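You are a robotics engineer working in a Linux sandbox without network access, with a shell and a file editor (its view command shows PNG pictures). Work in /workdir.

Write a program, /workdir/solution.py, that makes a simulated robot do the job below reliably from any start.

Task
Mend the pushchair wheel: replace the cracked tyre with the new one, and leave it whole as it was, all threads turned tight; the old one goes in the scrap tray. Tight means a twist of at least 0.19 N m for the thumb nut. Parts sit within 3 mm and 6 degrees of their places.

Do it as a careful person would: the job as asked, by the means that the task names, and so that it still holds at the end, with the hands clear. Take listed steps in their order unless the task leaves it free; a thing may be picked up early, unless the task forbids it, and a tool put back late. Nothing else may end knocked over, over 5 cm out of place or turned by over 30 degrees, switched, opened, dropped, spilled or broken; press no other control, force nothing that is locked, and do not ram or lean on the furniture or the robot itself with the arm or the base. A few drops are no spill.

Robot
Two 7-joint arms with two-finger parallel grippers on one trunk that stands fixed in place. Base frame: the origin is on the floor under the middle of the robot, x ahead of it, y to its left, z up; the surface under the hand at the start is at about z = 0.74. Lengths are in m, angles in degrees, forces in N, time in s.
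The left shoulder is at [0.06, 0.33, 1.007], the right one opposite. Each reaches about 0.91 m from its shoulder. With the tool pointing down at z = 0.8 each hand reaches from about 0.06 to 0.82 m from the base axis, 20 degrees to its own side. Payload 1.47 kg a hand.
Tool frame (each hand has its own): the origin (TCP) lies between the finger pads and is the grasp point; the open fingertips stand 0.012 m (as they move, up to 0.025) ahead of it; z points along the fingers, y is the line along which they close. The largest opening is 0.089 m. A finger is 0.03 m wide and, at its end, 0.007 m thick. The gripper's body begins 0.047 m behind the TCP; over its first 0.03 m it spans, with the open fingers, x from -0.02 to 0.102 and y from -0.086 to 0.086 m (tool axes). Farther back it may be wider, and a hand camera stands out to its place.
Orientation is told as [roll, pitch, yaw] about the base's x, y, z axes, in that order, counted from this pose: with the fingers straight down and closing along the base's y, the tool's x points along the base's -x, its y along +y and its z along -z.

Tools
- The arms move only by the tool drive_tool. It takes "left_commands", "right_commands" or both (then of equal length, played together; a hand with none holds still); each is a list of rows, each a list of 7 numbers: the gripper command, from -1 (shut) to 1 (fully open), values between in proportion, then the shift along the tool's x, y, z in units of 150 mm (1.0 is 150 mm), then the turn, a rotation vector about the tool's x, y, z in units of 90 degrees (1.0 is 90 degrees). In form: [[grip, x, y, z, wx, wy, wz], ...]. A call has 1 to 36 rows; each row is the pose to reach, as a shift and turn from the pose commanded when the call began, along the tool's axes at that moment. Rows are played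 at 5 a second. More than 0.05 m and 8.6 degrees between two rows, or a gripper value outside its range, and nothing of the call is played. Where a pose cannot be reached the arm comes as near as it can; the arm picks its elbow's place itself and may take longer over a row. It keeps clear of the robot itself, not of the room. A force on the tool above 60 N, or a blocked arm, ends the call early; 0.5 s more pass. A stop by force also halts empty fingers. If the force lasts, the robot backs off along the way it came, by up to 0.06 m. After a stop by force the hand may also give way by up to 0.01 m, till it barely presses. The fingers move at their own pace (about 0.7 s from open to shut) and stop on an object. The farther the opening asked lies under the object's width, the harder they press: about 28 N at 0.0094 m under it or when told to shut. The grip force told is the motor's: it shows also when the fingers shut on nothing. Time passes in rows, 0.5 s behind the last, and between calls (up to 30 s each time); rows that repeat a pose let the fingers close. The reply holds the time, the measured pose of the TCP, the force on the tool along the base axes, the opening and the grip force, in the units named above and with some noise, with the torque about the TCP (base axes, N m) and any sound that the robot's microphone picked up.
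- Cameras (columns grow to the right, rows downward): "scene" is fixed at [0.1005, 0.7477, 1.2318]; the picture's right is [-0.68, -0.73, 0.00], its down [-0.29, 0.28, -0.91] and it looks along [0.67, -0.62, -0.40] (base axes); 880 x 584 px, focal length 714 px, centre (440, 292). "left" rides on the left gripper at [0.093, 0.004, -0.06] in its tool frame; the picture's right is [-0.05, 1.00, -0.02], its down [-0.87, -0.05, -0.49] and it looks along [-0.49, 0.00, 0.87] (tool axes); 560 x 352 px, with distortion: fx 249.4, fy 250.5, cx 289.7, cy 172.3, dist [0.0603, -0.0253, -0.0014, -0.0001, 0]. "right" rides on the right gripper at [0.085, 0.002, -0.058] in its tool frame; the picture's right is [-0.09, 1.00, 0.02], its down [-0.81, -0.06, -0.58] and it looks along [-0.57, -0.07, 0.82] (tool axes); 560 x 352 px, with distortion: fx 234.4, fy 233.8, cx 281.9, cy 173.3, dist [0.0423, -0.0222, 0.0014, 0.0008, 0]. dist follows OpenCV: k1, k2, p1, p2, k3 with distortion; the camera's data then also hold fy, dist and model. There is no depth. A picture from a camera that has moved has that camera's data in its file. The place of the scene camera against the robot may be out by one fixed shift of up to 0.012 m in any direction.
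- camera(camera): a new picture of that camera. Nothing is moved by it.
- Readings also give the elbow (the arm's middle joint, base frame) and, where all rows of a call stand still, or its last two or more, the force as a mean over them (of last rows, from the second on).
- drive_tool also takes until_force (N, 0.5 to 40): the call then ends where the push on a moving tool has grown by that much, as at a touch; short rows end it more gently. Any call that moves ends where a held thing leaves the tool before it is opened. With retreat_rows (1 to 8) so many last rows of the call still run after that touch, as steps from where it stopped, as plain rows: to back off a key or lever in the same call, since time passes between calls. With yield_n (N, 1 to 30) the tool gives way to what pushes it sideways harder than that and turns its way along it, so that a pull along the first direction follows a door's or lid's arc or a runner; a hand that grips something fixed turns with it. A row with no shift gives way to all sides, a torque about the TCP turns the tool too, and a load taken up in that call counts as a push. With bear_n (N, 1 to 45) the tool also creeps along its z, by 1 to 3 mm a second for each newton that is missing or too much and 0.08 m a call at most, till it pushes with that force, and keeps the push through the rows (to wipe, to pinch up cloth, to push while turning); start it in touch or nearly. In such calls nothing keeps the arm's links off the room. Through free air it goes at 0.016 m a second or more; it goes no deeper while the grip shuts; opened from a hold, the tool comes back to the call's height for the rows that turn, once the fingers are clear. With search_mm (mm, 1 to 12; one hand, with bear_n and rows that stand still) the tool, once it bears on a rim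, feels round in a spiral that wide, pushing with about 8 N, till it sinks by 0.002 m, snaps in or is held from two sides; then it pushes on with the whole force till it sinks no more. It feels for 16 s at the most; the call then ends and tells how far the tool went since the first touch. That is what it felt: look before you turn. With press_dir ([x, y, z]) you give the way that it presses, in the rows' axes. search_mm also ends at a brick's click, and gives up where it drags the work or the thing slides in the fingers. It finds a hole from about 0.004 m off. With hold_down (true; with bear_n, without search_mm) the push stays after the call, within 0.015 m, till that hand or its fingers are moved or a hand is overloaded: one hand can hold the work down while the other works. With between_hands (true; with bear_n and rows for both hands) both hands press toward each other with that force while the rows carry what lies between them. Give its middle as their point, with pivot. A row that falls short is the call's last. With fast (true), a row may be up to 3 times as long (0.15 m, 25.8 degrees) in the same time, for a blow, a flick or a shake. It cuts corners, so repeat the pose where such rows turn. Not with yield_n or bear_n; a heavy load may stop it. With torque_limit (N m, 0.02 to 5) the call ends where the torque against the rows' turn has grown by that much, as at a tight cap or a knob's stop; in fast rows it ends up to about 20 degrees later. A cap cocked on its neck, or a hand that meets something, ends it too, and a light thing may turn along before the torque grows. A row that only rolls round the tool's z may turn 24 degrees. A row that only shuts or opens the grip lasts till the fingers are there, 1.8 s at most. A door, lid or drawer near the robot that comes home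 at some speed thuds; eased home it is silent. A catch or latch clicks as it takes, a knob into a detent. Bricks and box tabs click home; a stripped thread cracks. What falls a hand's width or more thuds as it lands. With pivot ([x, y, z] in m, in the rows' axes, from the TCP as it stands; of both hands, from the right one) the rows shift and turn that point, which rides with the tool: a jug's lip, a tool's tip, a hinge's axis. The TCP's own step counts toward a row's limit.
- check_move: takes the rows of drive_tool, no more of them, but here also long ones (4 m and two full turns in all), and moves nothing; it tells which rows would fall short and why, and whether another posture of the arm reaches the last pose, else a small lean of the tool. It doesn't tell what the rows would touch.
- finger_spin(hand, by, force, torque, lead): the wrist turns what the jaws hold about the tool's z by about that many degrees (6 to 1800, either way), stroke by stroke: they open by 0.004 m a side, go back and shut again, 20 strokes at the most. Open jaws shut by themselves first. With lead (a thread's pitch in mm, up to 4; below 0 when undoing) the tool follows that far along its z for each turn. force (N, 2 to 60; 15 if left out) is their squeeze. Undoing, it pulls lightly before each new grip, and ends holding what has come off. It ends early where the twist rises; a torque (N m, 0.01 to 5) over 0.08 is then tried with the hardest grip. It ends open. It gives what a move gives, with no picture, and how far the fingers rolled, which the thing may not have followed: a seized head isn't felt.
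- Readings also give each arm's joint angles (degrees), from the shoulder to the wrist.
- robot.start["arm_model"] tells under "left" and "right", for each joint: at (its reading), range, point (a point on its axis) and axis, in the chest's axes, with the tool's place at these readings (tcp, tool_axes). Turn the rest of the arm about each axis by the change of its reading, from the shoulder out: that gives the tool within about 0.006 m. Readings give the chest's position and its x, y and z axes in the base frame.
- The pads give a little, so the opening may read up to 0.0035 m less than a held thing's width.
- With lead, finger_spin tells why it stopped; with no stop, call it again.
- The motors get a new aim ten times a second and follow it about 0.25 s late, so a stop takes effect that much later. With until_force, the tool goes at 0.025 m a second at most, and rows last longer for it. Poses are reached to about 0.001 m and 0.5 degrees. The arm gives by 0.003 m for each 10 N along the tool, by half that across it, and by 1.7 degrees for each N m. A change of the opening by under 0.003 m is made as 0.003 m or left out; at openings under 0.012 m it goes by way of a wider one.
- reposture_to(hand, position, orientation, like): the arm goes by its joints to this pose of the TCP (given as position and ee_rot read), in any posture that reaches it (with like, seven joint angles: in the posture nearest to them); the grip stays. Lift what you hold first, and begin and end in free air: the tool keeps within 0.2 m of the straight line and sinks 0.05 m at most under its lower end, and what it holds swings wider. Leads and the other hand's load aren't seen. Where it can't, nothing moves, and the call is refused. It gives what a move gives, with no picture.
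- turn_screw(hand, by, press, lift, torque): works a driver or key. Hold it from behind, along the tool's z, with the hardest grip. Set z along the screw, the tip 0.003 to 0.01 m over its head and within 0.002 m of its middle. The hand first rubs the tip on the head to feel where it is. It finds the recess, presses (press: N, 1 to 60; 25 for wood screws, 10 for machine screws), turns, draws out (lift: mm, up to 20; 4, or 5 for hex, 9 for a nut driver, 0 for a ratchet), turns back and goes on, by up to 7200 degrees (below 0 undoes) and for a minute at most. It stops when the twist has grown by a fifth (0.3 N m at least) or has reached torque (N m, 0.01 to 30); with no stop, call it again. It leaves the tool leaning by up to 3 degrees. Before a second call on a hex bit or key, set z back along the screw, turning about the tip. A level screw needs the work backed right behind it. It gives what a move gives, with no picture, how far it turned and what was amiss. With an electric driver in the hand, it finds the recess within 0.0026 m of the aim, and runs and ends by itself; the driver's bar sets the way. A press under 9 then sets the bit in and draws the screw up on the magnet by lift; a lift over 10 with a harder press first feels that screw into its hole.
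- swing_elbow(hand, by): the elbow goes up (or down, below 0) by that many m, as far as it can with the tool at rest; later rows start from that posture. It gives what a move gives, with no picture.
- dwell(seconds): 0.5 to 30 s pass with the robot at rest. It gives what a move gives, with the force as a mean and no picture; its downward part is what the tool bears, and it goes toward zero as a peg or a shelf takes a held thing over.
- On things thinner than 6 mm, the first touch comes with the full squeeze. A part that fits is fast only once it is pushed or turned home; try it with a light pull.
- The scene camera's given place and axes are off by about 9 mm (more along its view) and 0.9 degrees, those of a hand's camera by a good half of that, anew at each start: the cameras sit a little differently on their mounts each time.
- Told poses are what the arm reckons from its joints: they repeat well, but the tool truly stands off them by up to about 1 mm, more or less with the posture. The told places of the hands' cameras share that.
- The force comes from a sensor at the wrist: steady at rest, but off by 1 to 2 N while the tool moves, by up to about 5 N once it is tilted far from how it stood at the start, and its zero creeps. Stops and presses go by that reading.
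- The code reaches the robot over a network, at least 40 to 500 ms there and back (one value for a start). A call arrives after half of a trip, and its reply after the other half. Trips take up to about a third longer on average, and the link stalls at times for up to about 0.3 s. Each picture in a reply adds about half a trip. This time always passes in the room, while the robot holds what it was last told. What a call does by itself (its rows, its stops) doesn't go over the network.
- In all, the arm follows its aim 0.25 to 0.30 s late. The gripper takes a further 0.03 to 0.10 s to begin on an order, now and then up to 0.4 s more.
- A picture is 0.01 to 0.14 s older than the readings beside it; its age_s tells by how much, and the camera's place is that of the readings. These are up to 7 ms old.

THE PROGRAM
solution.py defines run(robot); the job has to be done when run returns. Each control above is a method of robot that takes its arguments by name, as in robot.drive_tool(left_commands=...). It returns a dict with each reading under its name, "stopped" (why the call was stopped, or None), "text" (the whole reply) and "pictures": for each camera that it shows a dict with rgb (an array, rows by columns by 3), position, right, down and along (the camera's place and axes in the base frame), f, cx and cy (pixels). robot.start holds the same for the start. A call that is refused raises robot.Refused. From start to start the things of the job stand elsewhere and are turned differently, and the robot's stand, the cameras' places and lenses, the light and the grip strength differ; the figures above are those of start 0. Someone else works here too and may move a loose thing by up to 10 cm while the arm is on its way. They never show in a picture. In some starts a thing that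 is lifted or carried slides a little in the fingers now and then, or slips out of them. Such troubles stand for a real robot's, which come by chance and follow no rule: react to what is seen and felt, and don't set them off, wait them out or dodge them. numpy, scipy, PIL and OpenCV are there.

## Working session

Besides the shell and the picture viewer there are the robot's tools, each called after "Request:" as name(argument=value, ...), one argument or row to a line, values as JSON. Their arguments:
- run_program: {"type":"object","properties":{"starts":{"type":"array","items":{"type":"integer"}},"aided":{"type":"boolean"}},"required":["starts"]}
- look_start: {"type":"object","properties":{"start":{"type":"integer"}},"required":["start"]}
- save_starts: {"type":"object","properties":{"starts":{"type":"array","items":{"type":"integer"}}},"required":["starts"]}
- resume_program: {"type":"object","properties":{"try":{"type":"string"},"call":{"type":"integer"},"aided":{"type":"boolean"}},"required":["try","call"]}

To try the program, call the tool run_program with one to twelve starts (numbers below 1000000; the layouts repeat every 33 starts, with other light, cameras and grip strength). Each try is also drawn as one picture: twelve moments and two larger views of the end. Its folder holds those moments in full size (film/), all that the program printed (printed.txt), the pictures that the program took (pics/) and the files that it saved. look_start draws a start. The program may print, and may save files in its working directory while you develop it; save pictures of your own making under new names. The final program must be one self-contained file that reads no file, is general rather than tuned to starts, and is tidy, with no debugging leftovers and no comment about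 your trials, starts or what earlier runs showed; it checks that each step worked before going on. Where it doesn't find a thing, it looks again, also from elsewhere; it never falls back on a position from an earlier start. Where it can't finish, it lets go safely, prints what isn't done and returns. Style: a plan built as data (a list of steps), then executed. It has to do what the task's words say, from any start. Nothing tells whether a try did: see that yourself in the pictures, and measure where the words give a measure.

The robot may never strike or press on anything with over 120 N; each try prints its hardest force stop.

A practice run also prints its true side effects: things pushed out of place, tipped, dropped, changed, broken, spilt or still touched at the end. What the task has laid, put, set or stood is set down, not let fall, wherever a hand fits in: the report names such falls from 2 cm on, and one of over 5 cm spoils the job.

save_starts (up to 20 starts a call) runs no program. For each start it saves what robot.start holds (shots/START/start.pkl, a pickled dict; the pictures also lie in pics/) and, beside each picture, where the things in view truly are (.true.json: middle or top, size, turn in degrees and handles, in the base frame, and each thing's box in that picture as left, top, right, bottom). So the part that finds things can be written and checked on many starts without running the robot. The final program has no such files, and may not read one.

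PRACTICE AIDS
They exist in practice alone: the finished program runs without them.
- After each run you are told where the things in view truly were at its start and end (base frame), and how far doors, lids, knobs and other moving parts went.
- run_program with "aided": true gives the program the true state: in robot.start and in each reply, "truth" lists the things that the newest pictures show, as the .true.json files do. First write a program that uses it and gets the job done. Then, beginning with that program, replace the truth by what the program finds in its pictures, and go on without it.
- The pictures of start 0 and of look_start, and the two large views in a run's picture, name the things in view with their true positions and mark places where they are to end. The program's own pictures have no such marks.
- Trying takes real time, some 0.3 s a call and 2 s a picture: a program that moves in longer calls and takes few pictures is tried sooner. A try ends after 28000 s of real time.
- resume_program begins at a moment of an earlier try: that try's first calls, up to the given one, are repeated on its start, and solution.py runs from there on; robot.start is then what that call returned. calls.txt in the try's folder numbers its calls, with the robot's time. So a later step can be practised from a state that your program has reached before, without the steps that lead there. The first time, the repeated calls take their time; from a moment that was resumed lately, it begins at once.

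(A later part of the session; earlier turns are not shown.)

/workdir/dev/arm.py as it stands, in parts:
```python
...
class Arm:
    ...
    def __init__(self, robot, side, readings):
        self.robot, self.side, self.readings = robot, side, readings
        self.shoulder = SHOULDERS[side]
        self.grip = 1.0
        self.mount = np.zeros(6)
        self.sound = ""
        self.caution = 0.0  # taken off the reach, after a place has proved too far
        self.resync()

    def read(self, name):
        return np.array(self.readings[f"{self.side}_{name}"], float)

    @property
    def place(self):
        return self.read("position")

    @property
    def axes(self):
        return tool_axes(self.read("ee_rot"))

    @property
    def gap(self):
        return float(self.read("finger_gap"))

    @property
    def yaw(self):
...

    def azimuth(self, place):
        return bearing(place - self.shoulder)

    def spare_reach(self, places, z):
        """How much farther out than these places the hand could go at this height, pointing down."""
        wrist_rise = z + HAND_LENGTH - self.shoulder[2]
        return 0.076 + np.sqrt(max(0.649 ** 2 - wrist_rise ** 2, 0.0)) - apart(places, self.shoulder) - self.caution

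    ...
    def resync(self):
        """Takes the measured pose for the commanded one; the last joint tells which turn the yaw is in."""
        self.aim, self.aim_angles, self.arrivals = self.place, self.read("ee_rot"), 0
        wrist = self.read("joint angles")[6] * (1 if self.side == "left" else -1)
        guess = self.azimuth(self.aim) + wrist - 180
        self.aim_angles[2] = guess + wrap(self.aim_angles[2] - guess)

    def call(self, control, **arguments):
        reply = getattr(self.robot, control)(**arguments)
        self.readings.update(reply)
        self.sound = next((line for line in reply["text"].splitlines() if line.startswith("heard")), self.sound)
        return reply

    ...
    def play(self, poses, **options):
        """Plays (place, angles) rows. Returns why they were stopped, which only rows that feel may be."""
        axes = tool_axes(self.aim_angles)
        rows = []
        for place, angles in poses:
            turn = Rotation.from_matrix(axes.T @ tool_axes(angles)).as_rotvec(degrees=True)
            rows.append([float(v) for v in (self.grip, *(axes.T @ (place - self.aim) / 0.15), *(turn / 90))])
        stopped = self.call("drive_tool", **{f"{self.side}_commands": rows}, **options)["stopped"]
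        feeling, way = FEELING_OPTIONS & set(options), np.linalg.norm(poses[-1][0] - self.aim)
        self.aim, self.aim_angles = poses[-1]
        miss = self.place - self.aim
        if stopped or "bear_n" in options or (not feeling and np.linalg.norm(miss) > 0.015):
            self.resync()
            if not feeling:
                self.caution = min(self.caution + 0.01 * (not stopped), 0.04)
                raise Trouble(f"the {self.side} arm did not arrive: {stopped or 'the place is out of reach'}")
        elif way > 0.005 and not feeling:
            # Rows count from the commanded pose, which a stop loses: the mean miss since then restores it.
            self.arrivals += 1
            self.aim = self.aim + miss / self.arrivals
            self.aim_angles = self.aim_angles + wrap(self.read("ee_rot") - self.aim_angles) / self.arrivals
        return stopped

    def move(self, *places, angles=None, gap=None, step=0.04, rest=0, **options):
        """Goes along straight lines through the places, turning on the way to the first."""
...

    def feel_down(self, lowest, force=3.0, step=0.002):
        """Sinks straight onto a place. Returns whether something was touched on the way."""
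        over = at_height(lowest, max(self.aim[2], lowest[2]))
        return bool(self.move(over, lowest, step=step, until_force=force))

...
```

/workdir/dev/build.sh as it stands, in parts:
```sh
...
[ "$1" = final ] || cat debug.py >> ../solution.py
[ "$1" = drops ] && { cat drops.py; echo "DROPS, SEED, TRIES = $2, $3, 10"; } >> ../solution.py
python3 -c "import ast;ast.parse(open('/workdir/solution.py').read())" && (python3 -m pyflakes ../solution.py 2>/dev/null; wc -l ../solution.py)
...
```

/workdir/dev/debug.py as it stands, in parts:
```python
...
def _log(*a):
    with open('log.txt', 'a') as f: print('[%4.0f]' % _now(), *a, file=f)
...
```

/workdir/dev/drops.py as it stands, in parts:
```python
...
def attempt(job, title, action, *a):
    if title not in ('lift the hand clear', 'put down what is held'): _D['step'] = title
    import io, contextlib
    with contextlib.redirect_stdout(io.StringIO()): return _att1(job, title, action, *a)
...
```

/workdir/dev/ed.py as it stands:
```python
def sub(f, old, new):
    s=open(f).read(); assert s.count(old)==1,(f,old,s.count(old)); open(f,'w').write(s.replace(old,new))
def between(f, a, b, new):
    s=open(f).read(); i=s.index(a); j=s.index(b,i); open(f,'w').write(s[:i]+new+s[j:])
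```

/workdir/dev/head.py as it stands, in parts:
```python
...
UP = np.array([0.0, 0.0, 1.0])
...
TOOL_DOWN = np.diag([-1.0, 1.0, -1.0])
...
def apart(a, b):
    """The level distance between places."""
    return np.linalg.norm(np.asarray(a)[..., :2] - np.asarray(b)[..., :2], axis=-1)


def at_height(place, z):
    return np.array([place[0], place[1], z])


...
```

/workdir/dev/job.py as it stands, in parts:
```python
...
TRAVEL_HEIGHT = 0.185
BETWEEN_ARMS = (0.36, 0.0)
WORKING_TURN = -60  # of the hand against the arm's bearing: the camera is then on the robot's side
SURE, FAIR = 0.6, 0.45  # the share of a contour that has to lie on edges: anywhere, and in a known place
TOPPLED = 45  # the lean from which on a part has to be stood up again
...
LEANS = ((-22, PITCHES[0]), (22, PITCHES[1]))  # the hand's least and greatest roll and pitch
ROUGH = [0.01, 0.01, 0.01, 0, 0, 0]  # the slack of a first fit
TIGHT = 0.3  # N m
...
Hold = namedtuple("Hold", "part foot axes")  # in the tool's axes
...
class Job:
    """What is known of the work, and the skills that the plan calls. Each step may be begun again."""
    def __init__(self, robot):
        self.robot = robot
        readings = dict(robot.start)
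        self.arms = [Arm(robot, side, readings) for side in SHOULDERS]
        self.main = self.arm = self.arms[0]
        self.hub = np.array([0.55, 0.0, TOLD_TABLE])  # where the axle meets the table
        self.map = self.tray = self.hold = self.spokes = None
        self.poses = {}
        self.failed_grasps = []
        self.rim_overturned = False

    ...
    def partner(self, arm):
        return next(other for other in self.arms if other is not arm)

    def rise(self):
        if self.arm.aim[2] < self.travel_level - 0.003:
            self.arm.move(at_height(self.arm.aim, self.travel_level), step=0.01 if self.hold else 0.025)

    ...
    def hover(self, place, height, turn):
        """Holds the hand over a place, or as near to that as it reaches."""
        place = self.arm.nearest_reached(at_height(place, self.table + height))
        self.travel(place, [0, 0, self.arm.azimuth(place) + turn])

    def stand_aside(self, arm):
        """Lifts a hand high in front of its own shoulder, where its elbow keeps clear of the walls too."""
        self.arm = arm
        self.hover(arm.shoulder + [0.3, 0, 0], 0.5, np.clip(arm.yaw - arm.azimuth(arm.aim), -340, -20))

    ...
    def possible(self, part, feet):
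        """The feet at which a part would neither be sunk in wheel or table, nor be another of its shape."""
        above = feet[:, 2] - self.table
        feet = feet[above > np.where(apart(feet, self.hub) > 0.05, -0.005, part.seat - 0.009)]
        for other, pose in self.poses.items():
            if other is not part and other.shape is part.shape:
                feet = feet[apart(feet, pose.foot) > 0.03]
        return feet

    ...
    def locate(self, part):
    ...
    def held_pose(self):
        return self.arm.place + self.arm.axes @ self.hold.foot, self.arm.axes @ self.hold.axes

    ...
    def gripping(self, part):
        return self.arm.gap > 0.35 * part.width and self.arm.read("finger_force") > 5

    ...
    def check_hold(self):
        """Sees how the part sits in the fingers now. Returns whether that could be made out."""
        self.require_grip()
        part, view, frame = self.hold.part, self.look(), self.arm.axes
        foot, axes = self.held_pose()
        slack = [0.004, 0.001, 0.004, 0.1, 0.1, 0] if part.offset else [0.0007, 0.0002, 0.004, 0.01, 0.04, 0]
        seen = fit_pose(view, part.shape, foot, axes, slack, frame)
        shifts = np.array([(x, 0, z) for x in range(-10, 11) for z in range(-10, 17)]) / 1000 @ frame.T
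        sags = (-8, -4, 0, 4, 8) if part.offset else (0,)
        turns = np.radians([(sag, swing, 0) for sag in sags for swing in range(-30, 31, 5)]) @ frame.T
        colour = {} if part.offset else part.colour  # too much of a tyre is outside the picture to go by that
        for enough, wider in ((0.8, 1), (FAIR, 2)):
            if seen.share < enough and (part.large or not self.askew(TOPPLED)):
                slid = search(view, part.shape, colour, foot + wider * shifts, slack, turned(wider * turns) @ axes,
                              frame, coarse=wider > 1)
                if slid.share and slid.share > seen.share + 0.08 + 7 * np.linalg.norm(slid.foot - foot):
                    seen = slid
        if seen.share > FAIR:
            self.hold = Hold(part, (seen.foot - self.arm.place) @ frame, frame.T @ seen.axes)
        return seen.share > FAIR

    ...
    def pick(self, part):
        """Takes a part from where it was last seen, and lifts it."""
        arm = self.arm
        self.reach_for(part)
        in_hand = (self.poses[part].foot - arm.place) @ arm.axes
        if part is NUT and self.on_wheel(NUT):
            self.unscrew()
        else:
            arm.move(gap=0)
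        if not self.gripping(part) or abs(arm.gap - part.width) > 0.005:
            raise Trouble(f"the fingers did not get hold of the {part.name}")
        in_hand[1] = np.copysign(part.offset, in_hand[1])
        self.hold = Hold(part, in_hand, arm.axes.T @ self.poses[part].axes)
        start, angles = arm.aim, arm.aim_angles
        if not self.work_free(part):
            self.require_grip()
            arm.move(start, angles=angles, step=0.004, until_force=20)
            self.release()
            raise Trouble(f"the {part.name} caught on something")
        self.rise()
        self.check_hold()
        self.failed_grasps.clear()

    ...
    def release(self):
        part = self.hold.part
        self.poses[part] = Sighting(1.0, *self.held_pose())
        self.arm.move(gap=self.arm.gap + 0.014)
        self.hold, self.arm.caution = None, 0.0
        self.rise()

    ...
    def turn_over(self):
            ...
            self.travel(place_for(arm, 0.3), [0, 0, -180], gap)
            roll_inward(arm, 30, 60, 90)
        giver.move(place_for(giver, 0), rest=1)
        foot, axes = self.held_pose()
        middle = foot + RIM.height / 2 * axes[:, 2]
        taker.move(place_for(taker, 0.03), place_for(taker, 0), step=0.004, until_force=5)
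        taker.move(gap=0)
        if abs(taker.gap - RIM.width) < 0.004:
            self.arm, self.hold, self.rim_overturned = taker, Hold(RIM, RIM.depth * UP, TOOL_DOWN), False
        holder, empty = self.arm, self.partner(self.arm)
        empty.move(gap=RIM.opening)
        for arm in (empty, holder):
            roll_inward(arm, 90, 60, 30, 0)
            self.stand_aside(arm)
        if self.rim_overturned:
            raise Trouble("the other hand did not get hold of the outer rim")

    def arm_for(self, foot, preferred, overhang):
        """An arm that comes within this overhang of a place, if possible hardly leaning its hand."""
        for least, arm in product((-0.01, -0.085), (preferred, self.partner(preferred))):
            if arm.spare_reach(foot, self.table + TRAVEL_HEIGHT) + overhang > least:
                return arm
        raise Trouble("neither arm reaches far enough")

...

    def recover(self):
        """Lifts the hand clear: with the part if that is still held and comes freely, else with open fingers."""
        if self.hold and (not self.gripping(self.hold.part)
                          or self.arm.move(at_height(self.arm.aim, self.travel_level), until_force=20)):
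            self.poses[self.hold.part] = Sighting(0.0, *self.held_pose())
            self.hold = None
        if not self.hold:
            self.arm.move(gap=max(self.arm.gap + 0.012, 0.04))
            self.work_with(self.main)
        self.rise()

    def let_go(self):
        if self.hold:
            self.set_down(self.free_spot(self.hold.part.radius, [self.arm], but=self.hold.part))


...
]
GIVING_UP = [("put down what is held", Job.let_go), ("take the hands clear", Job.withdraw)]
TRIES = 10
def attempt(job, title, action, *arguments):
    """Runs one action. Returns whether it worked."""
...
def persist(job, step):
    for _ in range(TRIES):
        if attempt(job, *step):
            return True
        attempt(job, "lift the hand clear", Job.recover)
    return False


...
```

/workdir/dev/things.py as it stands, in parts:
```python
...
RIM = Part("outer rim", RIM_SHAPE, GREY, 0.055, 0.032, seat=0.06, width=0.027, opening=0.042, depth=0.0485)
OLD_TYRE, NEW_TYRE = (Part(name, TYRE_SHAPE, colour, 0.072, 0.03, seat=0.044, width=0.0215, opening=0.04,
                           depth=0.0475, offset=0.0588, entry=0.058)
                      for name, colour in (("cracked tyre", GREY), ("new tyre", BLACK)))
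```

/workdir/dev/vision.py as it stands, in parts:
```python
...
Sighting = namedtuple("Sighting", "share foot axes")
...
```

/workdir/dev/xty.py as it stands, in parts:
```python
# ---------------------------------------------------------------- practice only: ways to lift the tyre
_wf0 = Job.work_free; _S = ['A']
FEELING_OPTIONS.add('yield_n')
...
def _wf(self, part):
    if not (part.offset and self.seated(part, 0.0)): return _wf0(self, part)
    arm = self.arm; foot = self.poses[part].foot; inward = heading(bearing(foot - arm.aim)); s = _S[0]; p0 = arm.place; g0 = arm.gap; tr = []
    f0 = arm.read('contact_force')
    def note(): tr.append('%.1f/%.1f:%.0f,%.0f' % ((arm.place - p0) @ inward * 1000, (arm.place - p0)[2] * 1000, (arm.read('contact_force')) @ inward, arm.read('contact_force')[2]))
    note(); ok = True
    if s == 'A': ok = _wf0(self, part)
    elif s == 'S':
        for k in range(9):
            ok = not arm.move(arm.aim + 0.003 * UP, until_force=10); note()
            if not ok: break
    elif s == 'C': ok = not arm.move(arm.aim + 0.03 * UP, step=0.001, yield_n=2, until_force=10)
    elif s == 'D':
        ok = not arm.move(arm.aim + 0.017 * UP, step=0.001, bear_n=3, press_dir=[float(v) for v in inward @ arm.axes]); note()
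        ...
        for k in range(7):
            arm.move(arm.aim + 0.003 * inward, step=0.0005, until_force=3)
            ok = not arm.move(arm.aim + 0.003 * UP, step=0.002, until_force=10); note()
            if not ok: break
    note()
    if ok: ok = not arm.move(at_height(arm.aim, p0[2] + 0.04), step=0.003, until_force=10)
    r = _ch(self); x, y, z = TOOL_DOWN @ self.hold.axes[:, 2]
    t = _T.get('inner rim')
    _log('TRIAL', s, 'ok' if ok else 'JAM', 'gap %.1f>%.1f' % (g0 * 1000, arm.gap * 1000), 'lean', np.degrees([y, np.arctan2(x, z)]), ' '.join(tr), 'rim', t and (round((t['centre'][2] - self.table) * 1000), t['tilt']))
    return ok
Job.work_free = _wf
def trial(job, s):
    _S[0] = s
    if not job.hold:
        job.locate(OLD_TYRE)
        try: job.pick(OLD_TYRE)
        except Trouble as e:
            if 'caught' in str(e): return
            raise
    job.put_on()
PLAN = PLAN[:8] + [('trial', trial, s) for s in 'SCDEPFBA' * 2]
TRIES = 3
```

```bash
cd /workdir/dev; for s in S C D E P F B A; do echo "== $s: $(cat ../runs/027_*/log.txt | grep "TRIAL $s" | grep -c ' ok ') ok, $(cat ../runs/027_*/log.txt | grep "TRIAL $s" | grep -c JAM) jam"; done; for d in 49 59 61 9; do echo start $d; grep -h TRIAL ../runs/027_start$d/log.txt | sed 's/.*TRIAL //; s/  */ /g' | cut -c1-220; done
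```

```text
== S: 16 ok, 0 jam
== C: 16 ok, 0 jam
== D: 16 ok, 0 jam
== E: 11 ok, 5 jam
== P: 13 ok, 3 jam
== F: 14 ok, 2 jam
== B: 16 ok, 0 jam
== A: 12 ok, 3 jam
start 49
S ok gap 21.3>21.3 lean [-3.3 0.5] 0.0/0.0:0,1 -0.3/3.2:0,-0 -0.5/6.0:0,-1 -0.7/9.7:0,-1 -0.9/12.6:0,-1 -0.7/15.5:-0,-0 -0.7/18.2:0,-1 -0.9/21.5:0,-1 -0.4/24.0:0,-0 -1.1/27.9:0,-0 -1.1/27.9:0,-0 rim (50, 0)
C ok gap 21.7>20.1 lean [7.1 1. ] 0.0/0.0:-1,1 -1.3/30.4:0,-0 rim (50, 0)
D ok gap 20.9>20.9 lean [4.2 1.3] 0.0/0.0:0,1 2.5/17.5:0,-0 2.2/37.9:0,-1 rim (50, 0)
E JAM gap 21.3>21.3 lean [-3.2 -0.6] 0.0/0.0:-0,0 -1.4/16.5:-3,-1 rim (57, 3)
P JAM gap 21.3>20.9 lean [3.6 0.4] 0.0/0.0:-0,0 -0.9/12.3:-4,-3 rim (51, 3)
F ok gap 20.9>20.5 lean [-3.6 1.7] 0.0/0.0:0,0 9.0/32.3:0,-1 rim (50, 0)
B ok gap 21.3>20.9 lean [-3.8 1.3] 0.0/0.0:-2,0 -0.1/3.3:-0,-1 -0.5/5.4:-1,-1 -0.4/8.1:-2,-2 0.0/12.3:-0,-1 0.9/15.0:-0,-1 3.6/17.5:-0,-1 6.9/20.8:0,-1 6.9/20.8:0,-1 rim (50, 0)
A JAM gap 22.0>21.7 lean [-2.4 -0.1] 0.0/0.0:-2,0 1.6/23.2:-1,-1 rim (62, 3)
S ok gap 20.5>20.1 lean [4.7 1.9] 0.0/0.0:0,0 0.0/2.6:0,-1 0.1/6.3:0,-1 0.3/9.1:0,-2 -0.1/12.1:0,-1 0.1/15.6:0,-1 0.0/18.5:0,-1 0.2/21.4:0,-1 -0.2/23.9:-0,-1 -0.0/26.9:0,-1 -0.0/26.9:0,-1 rim (50, 0)
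C ok gap 21.3>20.9 lean [-3.1 0.5] 0.0/0.0:-0,0 -0.6/30.4:0,-1 rim (50, 0)
D ok gap 20.9>20.5 lean [ 3.6 -0.2] 0.0/0.0:0,0 4.7/17.4:0,-1 4.2/37.7:0,-1 rim (50, 0)
E ok gap 21.7>21.3 lean [-3.1 1. ] 0.0/0.0:-0,0 4.3/30.6:0,-1 rim (50, 0)
P ok gap 20.9>20.5 lean [-4. -0.4] 0.0/0.0:-1,0 5.2/30.2:-0,-1 rim (50, 0)
F ok gap 21.7>21.3 lean [-3.4 1.4] 0.0/0.0:-2,0 8.9/32.6:0,-1 rim (50, 0)
B ok gap 21.3>21.3 lean [-2.1 1.3] 0.0/0.0:-0,0 -0.1/2.1:-1,-1 0.3/5.2:-3,-1 0.5/9.0:-1,-1 0.5/11.0:-1,-1 0.4/14.9:-0,-1 3.4/17.4:-0,-1 6.3/20.5:-0,-1 6.3/20.5:-0,-1 rim (50, 0)
A ok gap 20.5>20.5 lean [-2.5 -0. ] 0.0/0.0:-0,0 6.4/41.4:-0,-1 rim (50, 0)
start 59
S ok gap 20.1>19.5 lean [-5.3 -0.6] 0.0/0.0:-1,0 -0.1/3.0:-1,-1 0.1/5.8:-1,-1 0.3/9.1:-0,-1 -0.4/12.2:-0,-1 -0.2/15.1:-1,-1 -0.4/18.1:-0,-1 -0.1/21.4:-0,-1 0.1/24.8:-1,-1 0.1/27.5:-0,-1 0.1/27.5:-0,-1 rim (49, 0)
C ok gap 20.8>20.8 lean [-5.1 0.5] 0.0/0.0:0,0 0.2/31.1:-0,-1 rim (49, 0)
D ok gap 20.8>20.5 lean [-4.8 0.6] 0.0/0.0:-1,0 2.5/17.0:-1,-1 2.3/37.9:-0,-1 rim (49, 0)
E JAM gap 20.1>20.1 lean [-4.8 -0.2] 0.0/0.0:-0,0 -1.9/10.7:-3,-5 rim (52, 4)
P ok gap 20.5>20.1 lean [-5. -0.5] 0.0/0.0:-0,0 4.7/30.5:-0,-1 rim (49, 0)
F ok gap 20.8>20.5 lean [4.5 0.3] 0.0/0.0:0,-0 8.9/32.5:-0,-1 rim (49, 0)
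B ok gap 20.8>20.5 lean [-4.9 0.7] 0.0/0.0:-1,-0 0.2/2.8:-1,-1 -0.0/6.2:-1,-1 -0.3/9.1:-1,-1 -0.1/12.1:-0,-1 0.9/14.9:-0,-1 4.0/18.4:-0,-1 7.1/20.9:-1,-1 7.1/20.9:-1,-1 rim (49, 0)
A JAM gap 20.8>20.8 lean [1.8 0.7] 0.0/0.0:1,-0 1.6/17.6:-2,-2 rim (55, 4)
S ok gap 20.1>20.1 lean [4.4 0.9] 0.0/0.0:-1,-0 -0.1/3.0:-1,-1 0.0/5.8:-1,-2 -0.1/9.4:-0,-1 0.1/12.2:-1,-1 -0.0/15.0:-1,-1 -0.1/18.0:-0,-1 -0.2/20.9:-1,-1 0.0/24.1:-1,-1 0.0/27.3:-0,-2 0.0/27.3:-0,-2 rim (49, 0)
C ok gap 20.5>20.1 lean [-2.2 0.6] 0.0/0.0:-0,-0 0.1/29.9:-1,-1 rim (49, 0)
D ok gap 20.8>20.5 lean [-5. 0.8] 0.0/0.0:-1,-0 1.3/12.9:-3,-8 1.3/37.2:-1,-1 rim (49, 0)
E ok gap 20.1>20.1 lean [4.2 0.7] 0.0/0.0:-0,0 5.0/30.1:-0,-1 rim (49, 0)
P ok gap 20.8>20.1 lean [-5. 0.4] 0.0/0.0:-1,0 4.9/30.5:-0,-1 rim (49, 0)
F ok gap 19.5>19.1 lean [-4.9 0.5] 0.0/0.0:-1,0 9.0/32.5:-0,-1 rim (49, 0)
B ok gap 20.5>20.1 lean [-5.2 -0.6] 0.0/0.0:-1,0 0.8/3.3:-1,-1 0.6/5.8:-1,-1 0.4/7.7:-1,-4 0.6/11.2:-1,-4 1.0/15.4:-1,-1 4.1/18.8:-1,-1 7.1/21.3:-1,-1 7.1/21.3:-1,-1 rim (49, 0)
A ok gap 20.8>20.5 lean [-4.7 0.2] 0.0/0.0:-2,-0 6.8/40.1:-1,-1 rim (49, 0)
start 61
S ok gap 20.5>20.5 lean [-5.1 0.9] 0.0/0.0:-0,0 0.0/2.9:-0,-1 -0.2/6.0:-0,-1 0.9/9.7:-0,-1 1.0/12.5:0,-1 0.5/15.6:1,-1 0.8/18.6:-0,-1 0.2/20.8:0,-1 0.5/24.2:-0,-1 0.5/27.3:-0,-1 0.5/27.3:-0,-1 rim (50, 0)
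C ok gap 20.0>19.6 lean [-5.2 0.1] 0.0/0.0:-1,0 0.2/30.4:0,-1 rim (50, 0)
D ok gap 19.6>19.6 lean [4.9 0.4] 0.0/0.0:0,0 2.4/17.3:0,-1 2.5/37.5:0,-1 rim (50, 0)
E JAM gap 20.7>20.7 lean [ 3.7 -0.1] 0.0/0.0:-1,0 -2.0/10.7:-2,-1 rim (51, 4)
P JAM gap 21.6>21.2 lean [3.9 0.7] 0.0/0.0:-1,0 -2.0/6.4:-3,-1 rim (50, 3)
F ok gap 20.0>17.9 lean [5.3 4.5] 0.0/0.0:-0,0 9.0/32.1:-0,-1 rim (50, 0)
B ok gap 20.5>20.5 lean [-5.1 0.4] 0.0/0.0:-0,0 -0.1/1.8:-1,-1 -0.4/5.0:-1,-2 -0.2/7.8:-1,-2 0.3/12.4:0,-1 1.5/14.3:0,-1 4.1/17.9:0,-1 7.1/20.9:0,-1 7.1/20.9:0,-1 rim (50, 0)
A JAM gap 20.0>19.6 lean [-4.2 3.2] 0.0/0.0:-0,0 2.0/20.1:-0,-1 rim (55, 3)
S ok gap 20.0>20.0 lean [-5.3 1.2] 0.0/0.0:0,0 0.1/3.0:0,-0 -0.0/5.9:1,-1 0.0/9.4:0,-1 0.0/12.6:0,-1 0.1/15.2:0,-1 0.1/18.1:1,-1 -0.2/21.6:0,-0 -0.2/24.5:1,-0 -0.4/27.2:0,-1 -0.4/27.2:0,-1 rim (50, 0)
C ok gap 20.5>20.5 lean [-5.2 0.5] 0.0/0.0:-0,0 0.8/30.8:0,-1 rim (50, 0)
D ok gap 20.5>20.5 lean [-5.5 0.6] 0.0/0.0:0,0 3.9/17.3:1,0 2.5/37.1:0,-0 rim (50, 0)
E JAM gap 20.7>20.5 lean [4.3 0.9] 0.0/0.0:-2,1 -2.2/7.4:-1,-1 rim (51, 3)
P JAM gap 20.7>20.7 lean [-4.1 0.8] 0.0/0.0:-1,0 -3.1/8.1:-1,-1 rim (51, 4)
F JAM gap 19.6>15.2 lean [ 1.2 -5.3] 0.0/0.0:-0,-0 4.8/18.4:-4,1 rim (50, 1)
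B ok gap 19.6>19.1 lean [4.5 0.5] 0.0/0.0:-0,0 0.8/2.8:-1,-1 0.3/5.2:-2,-2 0.5/8.9:-0,-1 1.3/12.4:-2,-1 1.2/15.2:-0,-1 4.8/18.0:-0,-1 7.2/21.1:-0,-1 7.2/21.1:-0,-1 rim (50, 0)
A ok gap 20.5>20.5 lean [-3.4 0.5] 0.0/0.0:-0,-0 6.8/41.0:0,-1 rim (50, 0)
start 9
S ok gap 21.1>21.1 lean [-2.9 0.5] 0.0/0.0:-0,-0 0.0/3.1:-0,-1 0.1/6.4:0,-1 -0.0/9.4:0,-1 -0.2/12.0:-0,-1 -0.4/15.2:-0,-1 -0.1/17.8:-0,-1 -0.3/21.6:-0,-1 -0.5/24.8:-0,-1 -0.3/27.8:-0,-1 -0.3/27.8:-0,-1 rim (49, 0)
C ok gap 21.1>20.5 lean [-5.1 1.2] 0.0/0.0:-2,-0 0.0/30.3:-0,-1 rim (49, 0)
D ok gap 20.5>20.5 lean [5.3 0.6] 0.0/0.0:-0,-0 2.1/16.9:0,-1 2.5/37.3:0,-1 rim (49, 0)
E ok gap 19.5>19.5 lean [-5.2 0.7] 0.0/0.0:-0,-0 4.8/29.8:-0,-1 rim (49, 0)
P ok gap 20.8>20.5 lean [-5.5 -0.2] 0.0/0.0:-2,-0 4.9/30.4:-1,-1 rim (49, 0)
F ok gap 20.1>20.1 lean [-5.1 0.3] 0.0/0.0:-2,-0 9.4/32.8:-0,-1 rim (49, 0)
B ok gap 21.1>20.8 lean [-5.7 1.6] 0.0/0.0:-0,-0 0.3/3.0:-0,-1 0.3/5.8:-0,-1 0.5/9.1:-0,-1 0.7/12.5:0,-1 2.0/15.5:0,-1 5.0/18.6:0,-1 7.5/21.0:0,-1 7.5/21.0:0,-1 rim (49, 0)
A ok gap 21.5>21.1 lean [-5.3 0.7] 0.0/0.0:-1,0 6.5/41.3:-0,-1 rim (49, 0)
S ok gap 20.8>20.5 lean [-4.9 0.9] 0.0/0.0:-1,-0 -0.1/3.1:-1,-1 0.0/6.0:-1,-1 0.0/8.5:-1,-2 -0.3/12.3:-1,-1 -0.1/15.3:-0,-1 0.1/18.2:-1,-1 -0.2/21.7:-0,-1 -0.3/24.9:-0,-1 -0.1/27.9:-0,-1 -0.1/27.9:-0,-1 rim (49, 0)
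C ok gap 21.1>20.5 lean [-5.7 0. ] 0.0/0.0:-2,0 -1.0/30.6:-0,-1 rim (49, 0)
D ok gap 20.8>20.5 lean [-5.6 0.2] 0.0/0.0:-1,-0 1.7/17.1:-0,-1 0.8/37.1:-1,-1 rim (49, 0)
E ok gap 20.5>20.5 lean [-4.3 0.6] 0.0/0.0:-0,0 4.7/30.5:-0,-1 rim (49, 0)
P ok gap 20.1>20.1 lean [-5.2 0.2] 0.0/0.0:-0,0 4.8/30.0:-0,-1 rim (49, 0)
F ok gap 20.5>20.5 lean [4.4 1.7] 0.0/0.0:-0,-0 8.6/32.5:0,-1 rim (49, 0)
B ok gap 21.1>20.5 lean [-5.7 0.7] 0.0/0.0:-1,-0 0.4/2.5:-1,-1 0.4/4.9:-3,-2 0.5/7.2:-4,-3 0.3/11.1:-3,-3 0.8/13.6:-5,-4 1.3/18.0:-0,-1 4.4/21.5:-0,-1 4.4/21.5:-0,-1 rim (49, 0)
```

```bash
cd /workdir/dev && for d in 15 55 50 53; do echo start $d; grep -h "TRIAL.*JAM\|TRIAL S" ../runs/027_start$d/log.txt | sed 's/.*TRIAL //; s/  */ /g' | cut -c1-160; done; grep -n "def pick" -A32 ../runs/019_start9/solution.py | grep -n "move\|rise" ; grep "offset=" ../runs/019_start9/solution.py; ./ctx 019_start9 "did not arrive\|caught" 6 2; grep -B8 -m1 "cracked tyre has slipped" ../runs/027_start61/log.txt | cut -c1-200
```

```text
start 15
S ok gap 21.1>20.9 lean [-3.8 0.5] 0.0/0.0:-0,1 0.1/2.9:-0,-0 0.1/6.0:-0,-0 -0.2/8.6:-0,-0 0.0/12.1:-0,-0 -0.3/15.4:0,-0 -0.4/18.1:-1,-0 0.5/21.1:-0,-0 -0.2/24.
S ok gap 20.9>20.5 lean [-4.2 0.6] 0.0/0.0:-0,1 -0.1/3.1:-1,-0 0.1/6.4:-0,-0 0.8/9.6:-1,-1 0.5/12.4:-0,-0 0.5/15.9:-0,-0 0.4/18.7:-0,-1 0.2/21.6:-0,-0 0.4/25.0:
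start 55
S ok gap 21.5>21.2 lean [4.7 1.2] 0.0/0.0:-1,0 -0.5/3.3:-1,-0 -0.3/6.1:-1,-0 -0.4/9.0:-1,-0 -0.4/12.3:-1,-0 -0.5/15.4:-1,-0 -0.6/18.3:-1,-0 -0.6/21.0:-1,-0 -0.4
S ok gap 20.9>20.3 lean [-4.4 0.8] 0.0/0.0:-2,0 0.2/1.8:-3,-1 -0.2/5.0:-2,-2 -0.1/8.2:-2,-2 -0.2/11.5:-3,-2 0.4/14.7:-1,-1 0.5/17.9:0,-0 0.6/20.9:-0,-0 0.5/24.4
start 50
S ok gap 22.4>22.4 lean [-0. 0.4] 0.0/0.0:-0,0 -0.3/2.6:-0,-1 -0.3/5.5:-0,-1 -0.3/9.6:-0,-1 -0.3/12.5:-0,-1 -0.3/15.2:-0,-1 -0.3/18.3:-1,-1 -0.3/20.9:-0,-1 -0.1
F JAM gap 21.8>21.1 lean [-0.7 2.6] 0.0/0.0:1,-0 2.9/14.9:-2,-2 rim (50, 3)
S ok gap 21.8>21.8 lean [ 0. -0.1] 0.0/0.0:-1,-0 -0.1/2.8:-1,-1 -0.4/5.7:-1,-1 -0.4/8.4:-1,-1 -0.3/11.5:-1,-1 -0.2/15.2:-1,-1 -0.4/18.1:-1,-1 -0.4/20.7:-1,-1 -0
E JAM gap 21.1>21.1 lean [0.7 0.5] 0.0/0.0:0,-0 -0.4/23.6:-1,-1 rim (60, 3)
start 53
S ok gap 22.3>22.3 lean [0.5 0.1] 0.0/0.0:0,-0 -0.2/2.7:1,-2 -0.4/5.3:0,-2 -0.5/9.3:0,-2 0.5/11.8:1,-2 -0.1/14.9:0,-2 -0.3/17.7:0,-2 0.1/20.9:1,-2 0.3/24.3:1,-2
S ok gap 22.8>22.1 lean [-1.6 -0.3] 0.0/0.0:1,-0 -0.1/2.3:1,-2 -0.4/5.1:1,-2 -0.5/8.9:1,-2 -0.1/11.5:1,-2 0.6/15.1:1,-2 0.2/17.8:1,-2 0.2/20.9:1,-2 -0.1/24.0:1,
9:963-            arm.move(gap=0)
15:969-        if way and arm.move(*(start + way), step=0.004, until_force=12):
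17:971-            arm.move(start, step=0.004, until_force=20)
20:974-        self.rise()
58:1084-        arm.move(at_height(home, arm.aim[2]), angles=self.hand_pose(seat, yaw)[1])
62:1088-            arm.move(rest=2, bear_n=6, search_mm=5)
                           depth=0.0475, offset=0.0588, entry=0.058)
[ 216] finger_spin [] ['fingers rolled: -940.0', 'strokes: 6'] p [ -0.3 0.3 134.8] yaw -70 F [ 0. -0.2 -0.2] gap 41.9
[ 291] finger_spin [] ['fingers rolled: -930.0', 'strokes: 6', 'stopped: it has come off its thread and is still held'] p [ -0.1 1.2 144.6] yaw -30 F [-0.2 -0.1 -0.7] gap 27.7
[ 293] v019 hold thumb nut True 0.97/0.97 [-0.3 0. 28.3] lean [-0.7 1.5] gap 27.7 err [ 1.7 -0.4 -0. ] tilt 0 yaw -22.0
[ 293] roomiest thumb nut [-155.8 -37.8 28.3] [ -0.7 -1.5 -10.1]
[ 297] v020 hold thumb nut True 0.95/0.95 [-0.3 0. 31.4] lean [-0.6 1.4] gap 27.7 err [ 1.1 -0.4 -0.4] tilt 1 yaw -52.0
[ 300] TROUBLE the left arm did not arrive: stopped in row 9 (left hand): the held thing left the tool ['set_aside', 'park', 'set_down', 'lower']
[ 303] == unscrew the thumb nut
[ 610] v057 between cracked tyre 0.41
[ 614] TRIAL P JAM gap 21.6>21.2 lean [3.9 0.7] 0.0/0.0:-1,0 -2.0/6.4:-3,-1 rim (50, 3)
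[ 619] == trial
[ 622] v059 spot_standing cracked tyre True 0.88 [-1.2 -0.2 43.8] lean 1.0 err [ 0.2 -0.4 -0.8] tilt 0 yaw -13.0 
[ 622] roomiest cracked tyre [55.5 15.4 91.3] [  0.    0.  -71.8]
[ 628] feel False rel [ 0.   0.5 -0.7] h 107.6 F [0.2 0.1 0.1] gap 39.6
[ 629] v060 spot_standing cracked tyre True 0.77 [-0.9 -0.1 44.2] lean 0.3 err [ 0.7 -0.5 -0.4] tilt 0 yaw -13.0 
[ 631] v060 between cracked tyre 0.46
[ 636] TROUBLE the cracked tyre has slipped out of the fingers ['trial', 'pick', '_wf', 'check_hold', 'require_grip']
```

```bash
cd /workdir/dev && sed -n 960,990p ../runs/019_start9/solution.py | grep -n -A3 "way" | head -30; grep -n -A14 "def way_out\|def work_free\|def escape" ../runs/019_start9/solution.py | head -30;  grep -n -A12 "def way_out\|def work_free\|def escape" ../runs/022_start9/solution.py | head -30
```

```text
9:        start, way = arm.aim, self.way_out(part)
10:        if way and arm.move(*(start + way), step=0.004, until_force=12):
11-            self.require_grip()
12-            arm.move(start, step=0.004, until_force=20)
13-            self.release()
--
18:    def way_out(self, part):
19-        """The shifts that free a part from the wheel before it is lifted straight up."""
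20-        _, foot, axes = self.poses[part]
21-        if part.offset and self.seated(part, 0.0):
977:    def way_out(self, part):
978-        """The shifts that free a part from the wheel before it is lifted straight up."""
979-        _, foot, axes = self.poses[part]
980-        if part.offset and self.seated(part, 0.0):
981-            # A tyre tips in the fingers, and wedges on the inner rim unless it is eased toward its far side.
982-            inward = heading(bearing(foot - self.arm.aim))
983-            return [0.001 * inward + 0.014 * UP, 0.007 * inward + 0.026 * UP]
984-        if part.offset and self.on_wheel(part):
985-            return [0.045 * axes[:, 2]]
986-        if foot[2] < self.table + 0.04 and apart(foot, self.hub) < part.radius + 0.075:
987-            return [0.005 * UP, 0.005 * UP + 0.02 * heading(bearing(foot - self.hub))]
988-        return []
989-
990-    def follow_nut(self):
991-        """Sets the open fingers level with the nut, wherever it stands on its thread."""
1045:    def way_out(self, part):
1046-        """The shifts that free a part from the wheel before it is lifted straight up."""
1047-        _, foot, axes = self.poses[part]
1048-        if part.offset and self.seated(part, 0.0):
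1049-            # A tyre tips in the fingers, and wedges on the inner rim unless it is eased toward its far side.
1050-            inward = heading(bearing(foot - self.arm.aim))
1051-            return [0.001 * inward + 0.014 * UP, 0.007 * inward + 0.026 * UP]
1052-        if part.offset and self.on_wheel(part):
1053-            return [0.045 * axes[:, 2]]
1054-        if foot[2] < self.table + 0.04 and apart(foot, self.hub) < part.radius + 0.075:
1055-            outward = (part.radius + 0.09 - apart(foot, self.hub)) * heading(bearing(foot - self.hub))
1056-            return [0.005 * UP, 0.005 * UP + outward]
1057-        return []
```

```bash
cd /workdir/dev && ./ctx 026_start61 "out of reach" 8 14 250; echo; ./ctx 026_start49 "other arm" 8 6 250; grep -n "reposture" e*.py arm_old.py collect.py | head
```

```text
[ 901] feel False rel [-0. -0.1 -0.8] h 84.5 F [ 0.5 0.1 -0.1] gap 27.6
[ 902] v105 hold outer rim True 0.87/0.87 [ 4.4 -0.1 45.3] lean [0.1 8.2] gap 27.6 err [-0.3 -0.1 -0.9] tilt 0 yaw 17.0
[ 908] feel True rel [-0.3 0.4 25. ] h 45.4 F [0.5 0. 0.1] gap 27.6
[ 915] v106 spot_standing outer rim True 0.99 [-189. 0.1 0.1] lean 0.0 err [-0.4 -0.2 -0.5] tilt 0 yaw 17.0 
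[ 915] spokes 94.6 17.0 lip 0.31
[ 915] == put the cracked tyre in the scrap tray
[ 919] drive_tool [] ['left hand out of reach, row 6 (row 6: joint 6 at its end (1 is at the shoulder); short by 0.039 m and 2.0 degrees)'] p [ -77. -156.6 215.8] yaw -67 F [ 0.4 -0.1 0.3] gap 42.1
[ 919] TROUBLE the left arm did not arrive: the place is out of reach ['scrap', 'locate_tray', '<genexpr>', 'views_of', 'hover', 'travel']
[ 920] == put the cracked tyre in the scrap tray
[ 921] drive_tool [] ['left hand out of reach, row 1 (row 1: joint 6 at its end (1 is at the shoulder); short by 0.035 m and 2.0 degrees)'] p [ -76.1 -157.1 216. ] yaw -79 F [0.7 0.1 0.2] gap 54.1
[ 921] TROUBLE the left arm did not arrive: the place is out of reach ['scrap', 'locate_tray', '<genexpr>', 'views_of', 'hover', 'travel']
[ 922] == put the cracked tyre in the scrap tray
[ 922] drive_tool [] ['left hand out of reach, row 1 (row 1: joint 6 at its end (1 is at the shoulder); short by 0.034 m and 2.0 degrees)'] p [ -76.1 -157.1 216. ] yaw -79 F [0.7 0.1 0.5] gap 66.0
[ 922] TROUBLE the left arm did not arrive: the place is out of reach ['scrap', 'locate_tray', '<genexpr>', 'views_of', 'hover', 'travel']
[ 924] == put the cracked tyre in the scrap tray
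[ 925] drive_tool [] ['left hand out of reach, row 1 (row 1: joint 6 at its end (1 is at the shoulder); short by 0.031 m and 2.0 degrees)'] p [ -75.9 -158.4 215.4] yaw -79 F [0.7 0.1 0.3] gap 78.0
[ 925] TROUBLE the left arm did not arrive: the place is out of reach ['scrap', 'locate_tray', '<genexpr>', 'views_of', 'hover', 'travel']

[ 760] v096 spot_again outer rim False 0.00 true [-162.5 -300.9 -4.4] tilt 90 
[ 763] v097 spot_again outer rim False 0.00 true [-154.5 -289.9 -4.4] tilt 90 
[ 767] v098 spot_again outer rim False 0.00 true [-147.5 -279.9 -4.4] tilt 90 
[ 777] v099 spot_standing outer rim False 0.00 true [-128.5 -252.9 -4.4] tilt 90 
[ 777] v099 spot_leaning outer rim False 0.00 true [-128.5 -252.9 -4.4] tilt 90 
[ 782] drive_tool [] ['left hand out of reach, row 8 (row 8: the arm would meet the other arm; short by 0.006 m and 4.0 degrees)'] p [-140.3 -261.9 184.5] yaw -54 F [ 7.5 8.5 -1.4] gap 39.9
[ 782] TROUBLE the left arm did not arrive: the place is out of reach ['align_rim', 'mount', 'locate', 'views_of', 'hover', 'travel']
[ 783] == fit the outer rim, turned as it was
[ 785] v100 spot_standing outer rim False 0.00 true [-113.5 -231.9 -4.4] tilt 90 
[ 785] v100 spot_leaning outer rim False 0.00 true [-113.5 -231.9 -4.4] tilt 90 
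```

```bash
cd /workdir/dev && mkdir -p bak4 && cp head.py arm.py vision.py things.py job.py debug.py bak4/ && grep -n "self.hold\b.*=\|self.hold =\|self.hold," job.py | grep -v "==" | head -20; python3 - <<'E'
from ed import *
sub('arm.py','''        self.grip = 1.0
        self.mount''','''        self.usual_posture = self.read("joint angles").tolist()
        self.grip, self.hold, self.fell_short = 1.0, None, False
        self.mount''')
sub('arm.py','''    def azimuth(self, place):''','''    @property
    def contorted(self):
        return self.fell_short or abs(self.aim_angles[0]) > 25 or self.read("joint angles")[5] < 0

    def azimuth(self, place):''')
sub('arm.py','''                self.caution = min(self.caution + 0.01 * (not stopped), 0.04)
''','''                self.fell_short = not stopped
                self.caution = min(self.caution + 0.01 * self.fell_short, 0.04)
''')
sub('arm.py','''    def feel_down(self''','''    def reposture(self, place, yaw):
        """Goes to a place by the joints, which frees those that have run to their ends."""
        self.call("reposture_to", hand=self.side, position=place.tolist(), orientation=[0, 0, yaw],
                  like=self.usual_posture)
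        self.fell_short = False
        self.resync()

    def feel_down(self''')
sub('job.py','self.map = self.tray = self.hold = self.spokes = None','self.map = self.tray = self.spokes = None')
sub('job.py','''    @property
    def travel_level''','''    @property
    def hold(self):
        return self.arm.hold

    @property
    def travel_level''')
sub('job.py','self.hold = Hold(part, (seen.foot','self.arm.hold = Hold(part, (seen.foot')
sub('job.py','self.hold = Hold(part, in_hand','arm.hold = Hold(part, in_hand')
sub('job.py','self.hold, self.arm.caution = None, 0.0','self.arm.hold, self.arm.caution = None, 0.0')
sub('job.py','''            self.arm, self.hold, self.rim_overturned = taker, Hold(RIM, RIM.depth * UP, TOOL_DOWN), False
''','''            giver.hold, taker.hold = None, Hold(RIM, RIM.depth * UP, TOOL_DOWN)
            self.arm, self.rim_overturned = taker, False
''')
sub('job.py','''    def stand_aside(self, arm):
        """Lifts a hand high in front of its own shoulder, where its elbow keeps clear of the walls too."""
        self.arm = arm
        self.hover(arm.shoulder + [0.3, 0, 0], 0.5, np.clip''','''    def stand_aside(self, arm):
        """Lifts a hand high in front of its own shoulder, where its elbow keeps clear of the walls too."""
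        self.arm = arm
        self.hover(arm.shoulder + ASIDE, ASIDE_HEIGHT, np.clip''')
sub('job.py','''BETWEEN_ARMS = (0.36, 0.0)
''','''BETWEEN_ARMS = (0.36, 0.0)
ASIDE, ASIDE_HEIGHT = (0.3, 0.0, 0.0), 0.5  # where an idle hand waits: from its shoulder, and over the table
''')
between('job.py','    def recover(self):','    def let_go','''    def lift_clear(self):
        """Lifts the hand: with the part if that is still held and comes freely, else with open fingers."""
        arm = self.arm = next((arm for arm in self.arms if arm.hold), self.arm)
        above = at_height(arm.aim, max(arm.aim[2], self.travel_level))
        if arm.hold and (not self.gripping(arm.hold.part) or arm.move(above, until_force=20)):
            self.poses[arm.hold.part] = Sighting(0.0, *self.held_pose())
            arm.hold = None
        if not arm.hold:
            arm.move(gap=max(arm.gap + 0.012, 0.04))
        self.rise()

    def sort_arms(self):
        """Gives both arms their usual posture, and stands the idle one aside."""
        worker = self.arm if self.hold else self.main
        for arm in (self.partner(worker), worker):
            if arm.contorted and arm.place[2] > self.travel_level - 0.02:
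                arm.reposture(at_height(arm.shoulder + ASIDE, self.table + ASIDE_HEIGHT), WORKING_TURN)
        self.stand_aside(self.partner(worker))
        self.arm = worker

''')
sub('job.py','''GIVING_UP = [''','''AFTER_TROUBLE = [("lift the hand clear", Job.lift_clear), ("sort the arms out", Job.sort_arms)]
GIVING_UP = [''')
sub('job.py','''        attempt(job, "lift the hand clear", Job.recover)
''','''        for remedy in AFTER_TROUBLE:
            attempt(job, *remedy)
''')
sub('job.py','''        """The feet at which a part would neither be sunk in wheel or table, nor be another of its shape."""
        above = feet[:, 2] - self.table
        feet = feet[above > np.where(apart(feet, self.hub) > 0.05, -0.005, part.seat - 0.009)]
''','''        """The feet within reach at which a part would neither be sunk in wheel or table, nor be its twin."""
        spare = np.max([arm.spare_reach(feet, self.table + TRAVEL_HEIGHT) for arm in self.arms], axis=0)
        lowest = self.table + np.where(apart(feet, self.hub) > 0.05, -0.005, part.seat - 0.009)
        feet = feet[(feet[:, 2] > lowest) & (spare + part.offset > -LEANING_REACH)]
''')
sub('job.py','product((-0.01, -0.085), (preferred','product((-0.01, -LEANING_REACH), (preferred')
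sub('job.py','''ROUGH = [0.01''','''LEANING_REACH = 0.085  # what leaning the hand adds to the reach
ROUGH = [0.01''')
sub('drops.py',"'put down what is held')","'put down what is held', 'sort the arms out')")
sub('ctx',"lift the hand'","lift the hand\\|sort the arms'")
between('xty.py',"    note(); ok = True","    note()\n    if ok",'''    b = _B[0]; arm.move(arm.aim + (b[0] * inward + b[1] * np.cross(UP, inward)) / 1000, step=0.001)
    note(); ok = True
    if s == 'S': ok = not arm.move(arm.aim + 0.03 * UP, step=0.001, until_force=10)
    elif s == 'C': ok = not arm.move(arm.aim + 0.03 * UP, step=0.001, yield_n=2, until_force=10)
    elif s == 'K': ok = not arm.move(arm.aim + 0.03 * UP, step=0.001, yield_n=1, until_force=10)
    elif s == 'H':
        for k in range(12):
            ok = not arm.move(arm.aim + np.clip(0.0003 * (arm.read('contact_force') - _F[0]) * [1, 1, 0], -0.001, 0.001) + 0.0025 * (k > 1) * UP, until_force=10); note()
            if not ok: break
''')
sub('xty.py',"_S = ['A']","_S = ['A']; _B = [0]; _F = [0]\n_after(Job, 'reach_for', lambda s, r, p: _F.__setitem__(0, s.arm.read('contact_force')))")
sub('xty.py',"def trial(job, s):\n    _S[0] = s","def trial(job, s, b):\n    _S[0] = s; _B[0] = b")
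sub('xty.py',"_log('TRIAL', s,","_log('TRIAL', s, _B[0],")
sub('xty.py',"[('trial', trial, s) for s in 'SCDEPFBA' * 2]","[('trial', trial, s, b) for b in ((1.5, 0), (-1.5, 0), (0, 1.8), (-3, 0)) for s in 'SCKH'] + [('x', lambda j: (setattr(j.arm, 'fell_short', True), setattr(j.partner(j.arm), 'fell_short', True), j.sort_arms(), _log('JOINTS', [(a.read('joint angles'), a.read('elbow') * 100) for a in j.arms]), j.locate(OLD_TYRE)))]")
E
./build.sh && cat xty.py >> ../solution.py
```

```text
30:        self.map = self.tray = self.hold = self.spokes = None
381:            self.hold = Hold(part, (seen.foot - self.arm.place) @ frame, frame.T @ seen.axes)
465:        self.hold = Hold(part, in_hand, arm.axes.T @ self.poses[part].axes)
516:        self.hold, self.arm.caution = None, 0.0
594:            self.arm, self.hold, self.rim_overturned = taker, Hold(RIM, RIM.depth * UP, TOOL_DOWN), False
793:            self.poses[self.hold.part] = Sighting(0.0, *self.held_pose())
794:            self.hold = None
802:            self.set_down(self.free_spot(self.hold.part.radius, [self.arm], but=self.hold.part))
1580 ../solution.py
```

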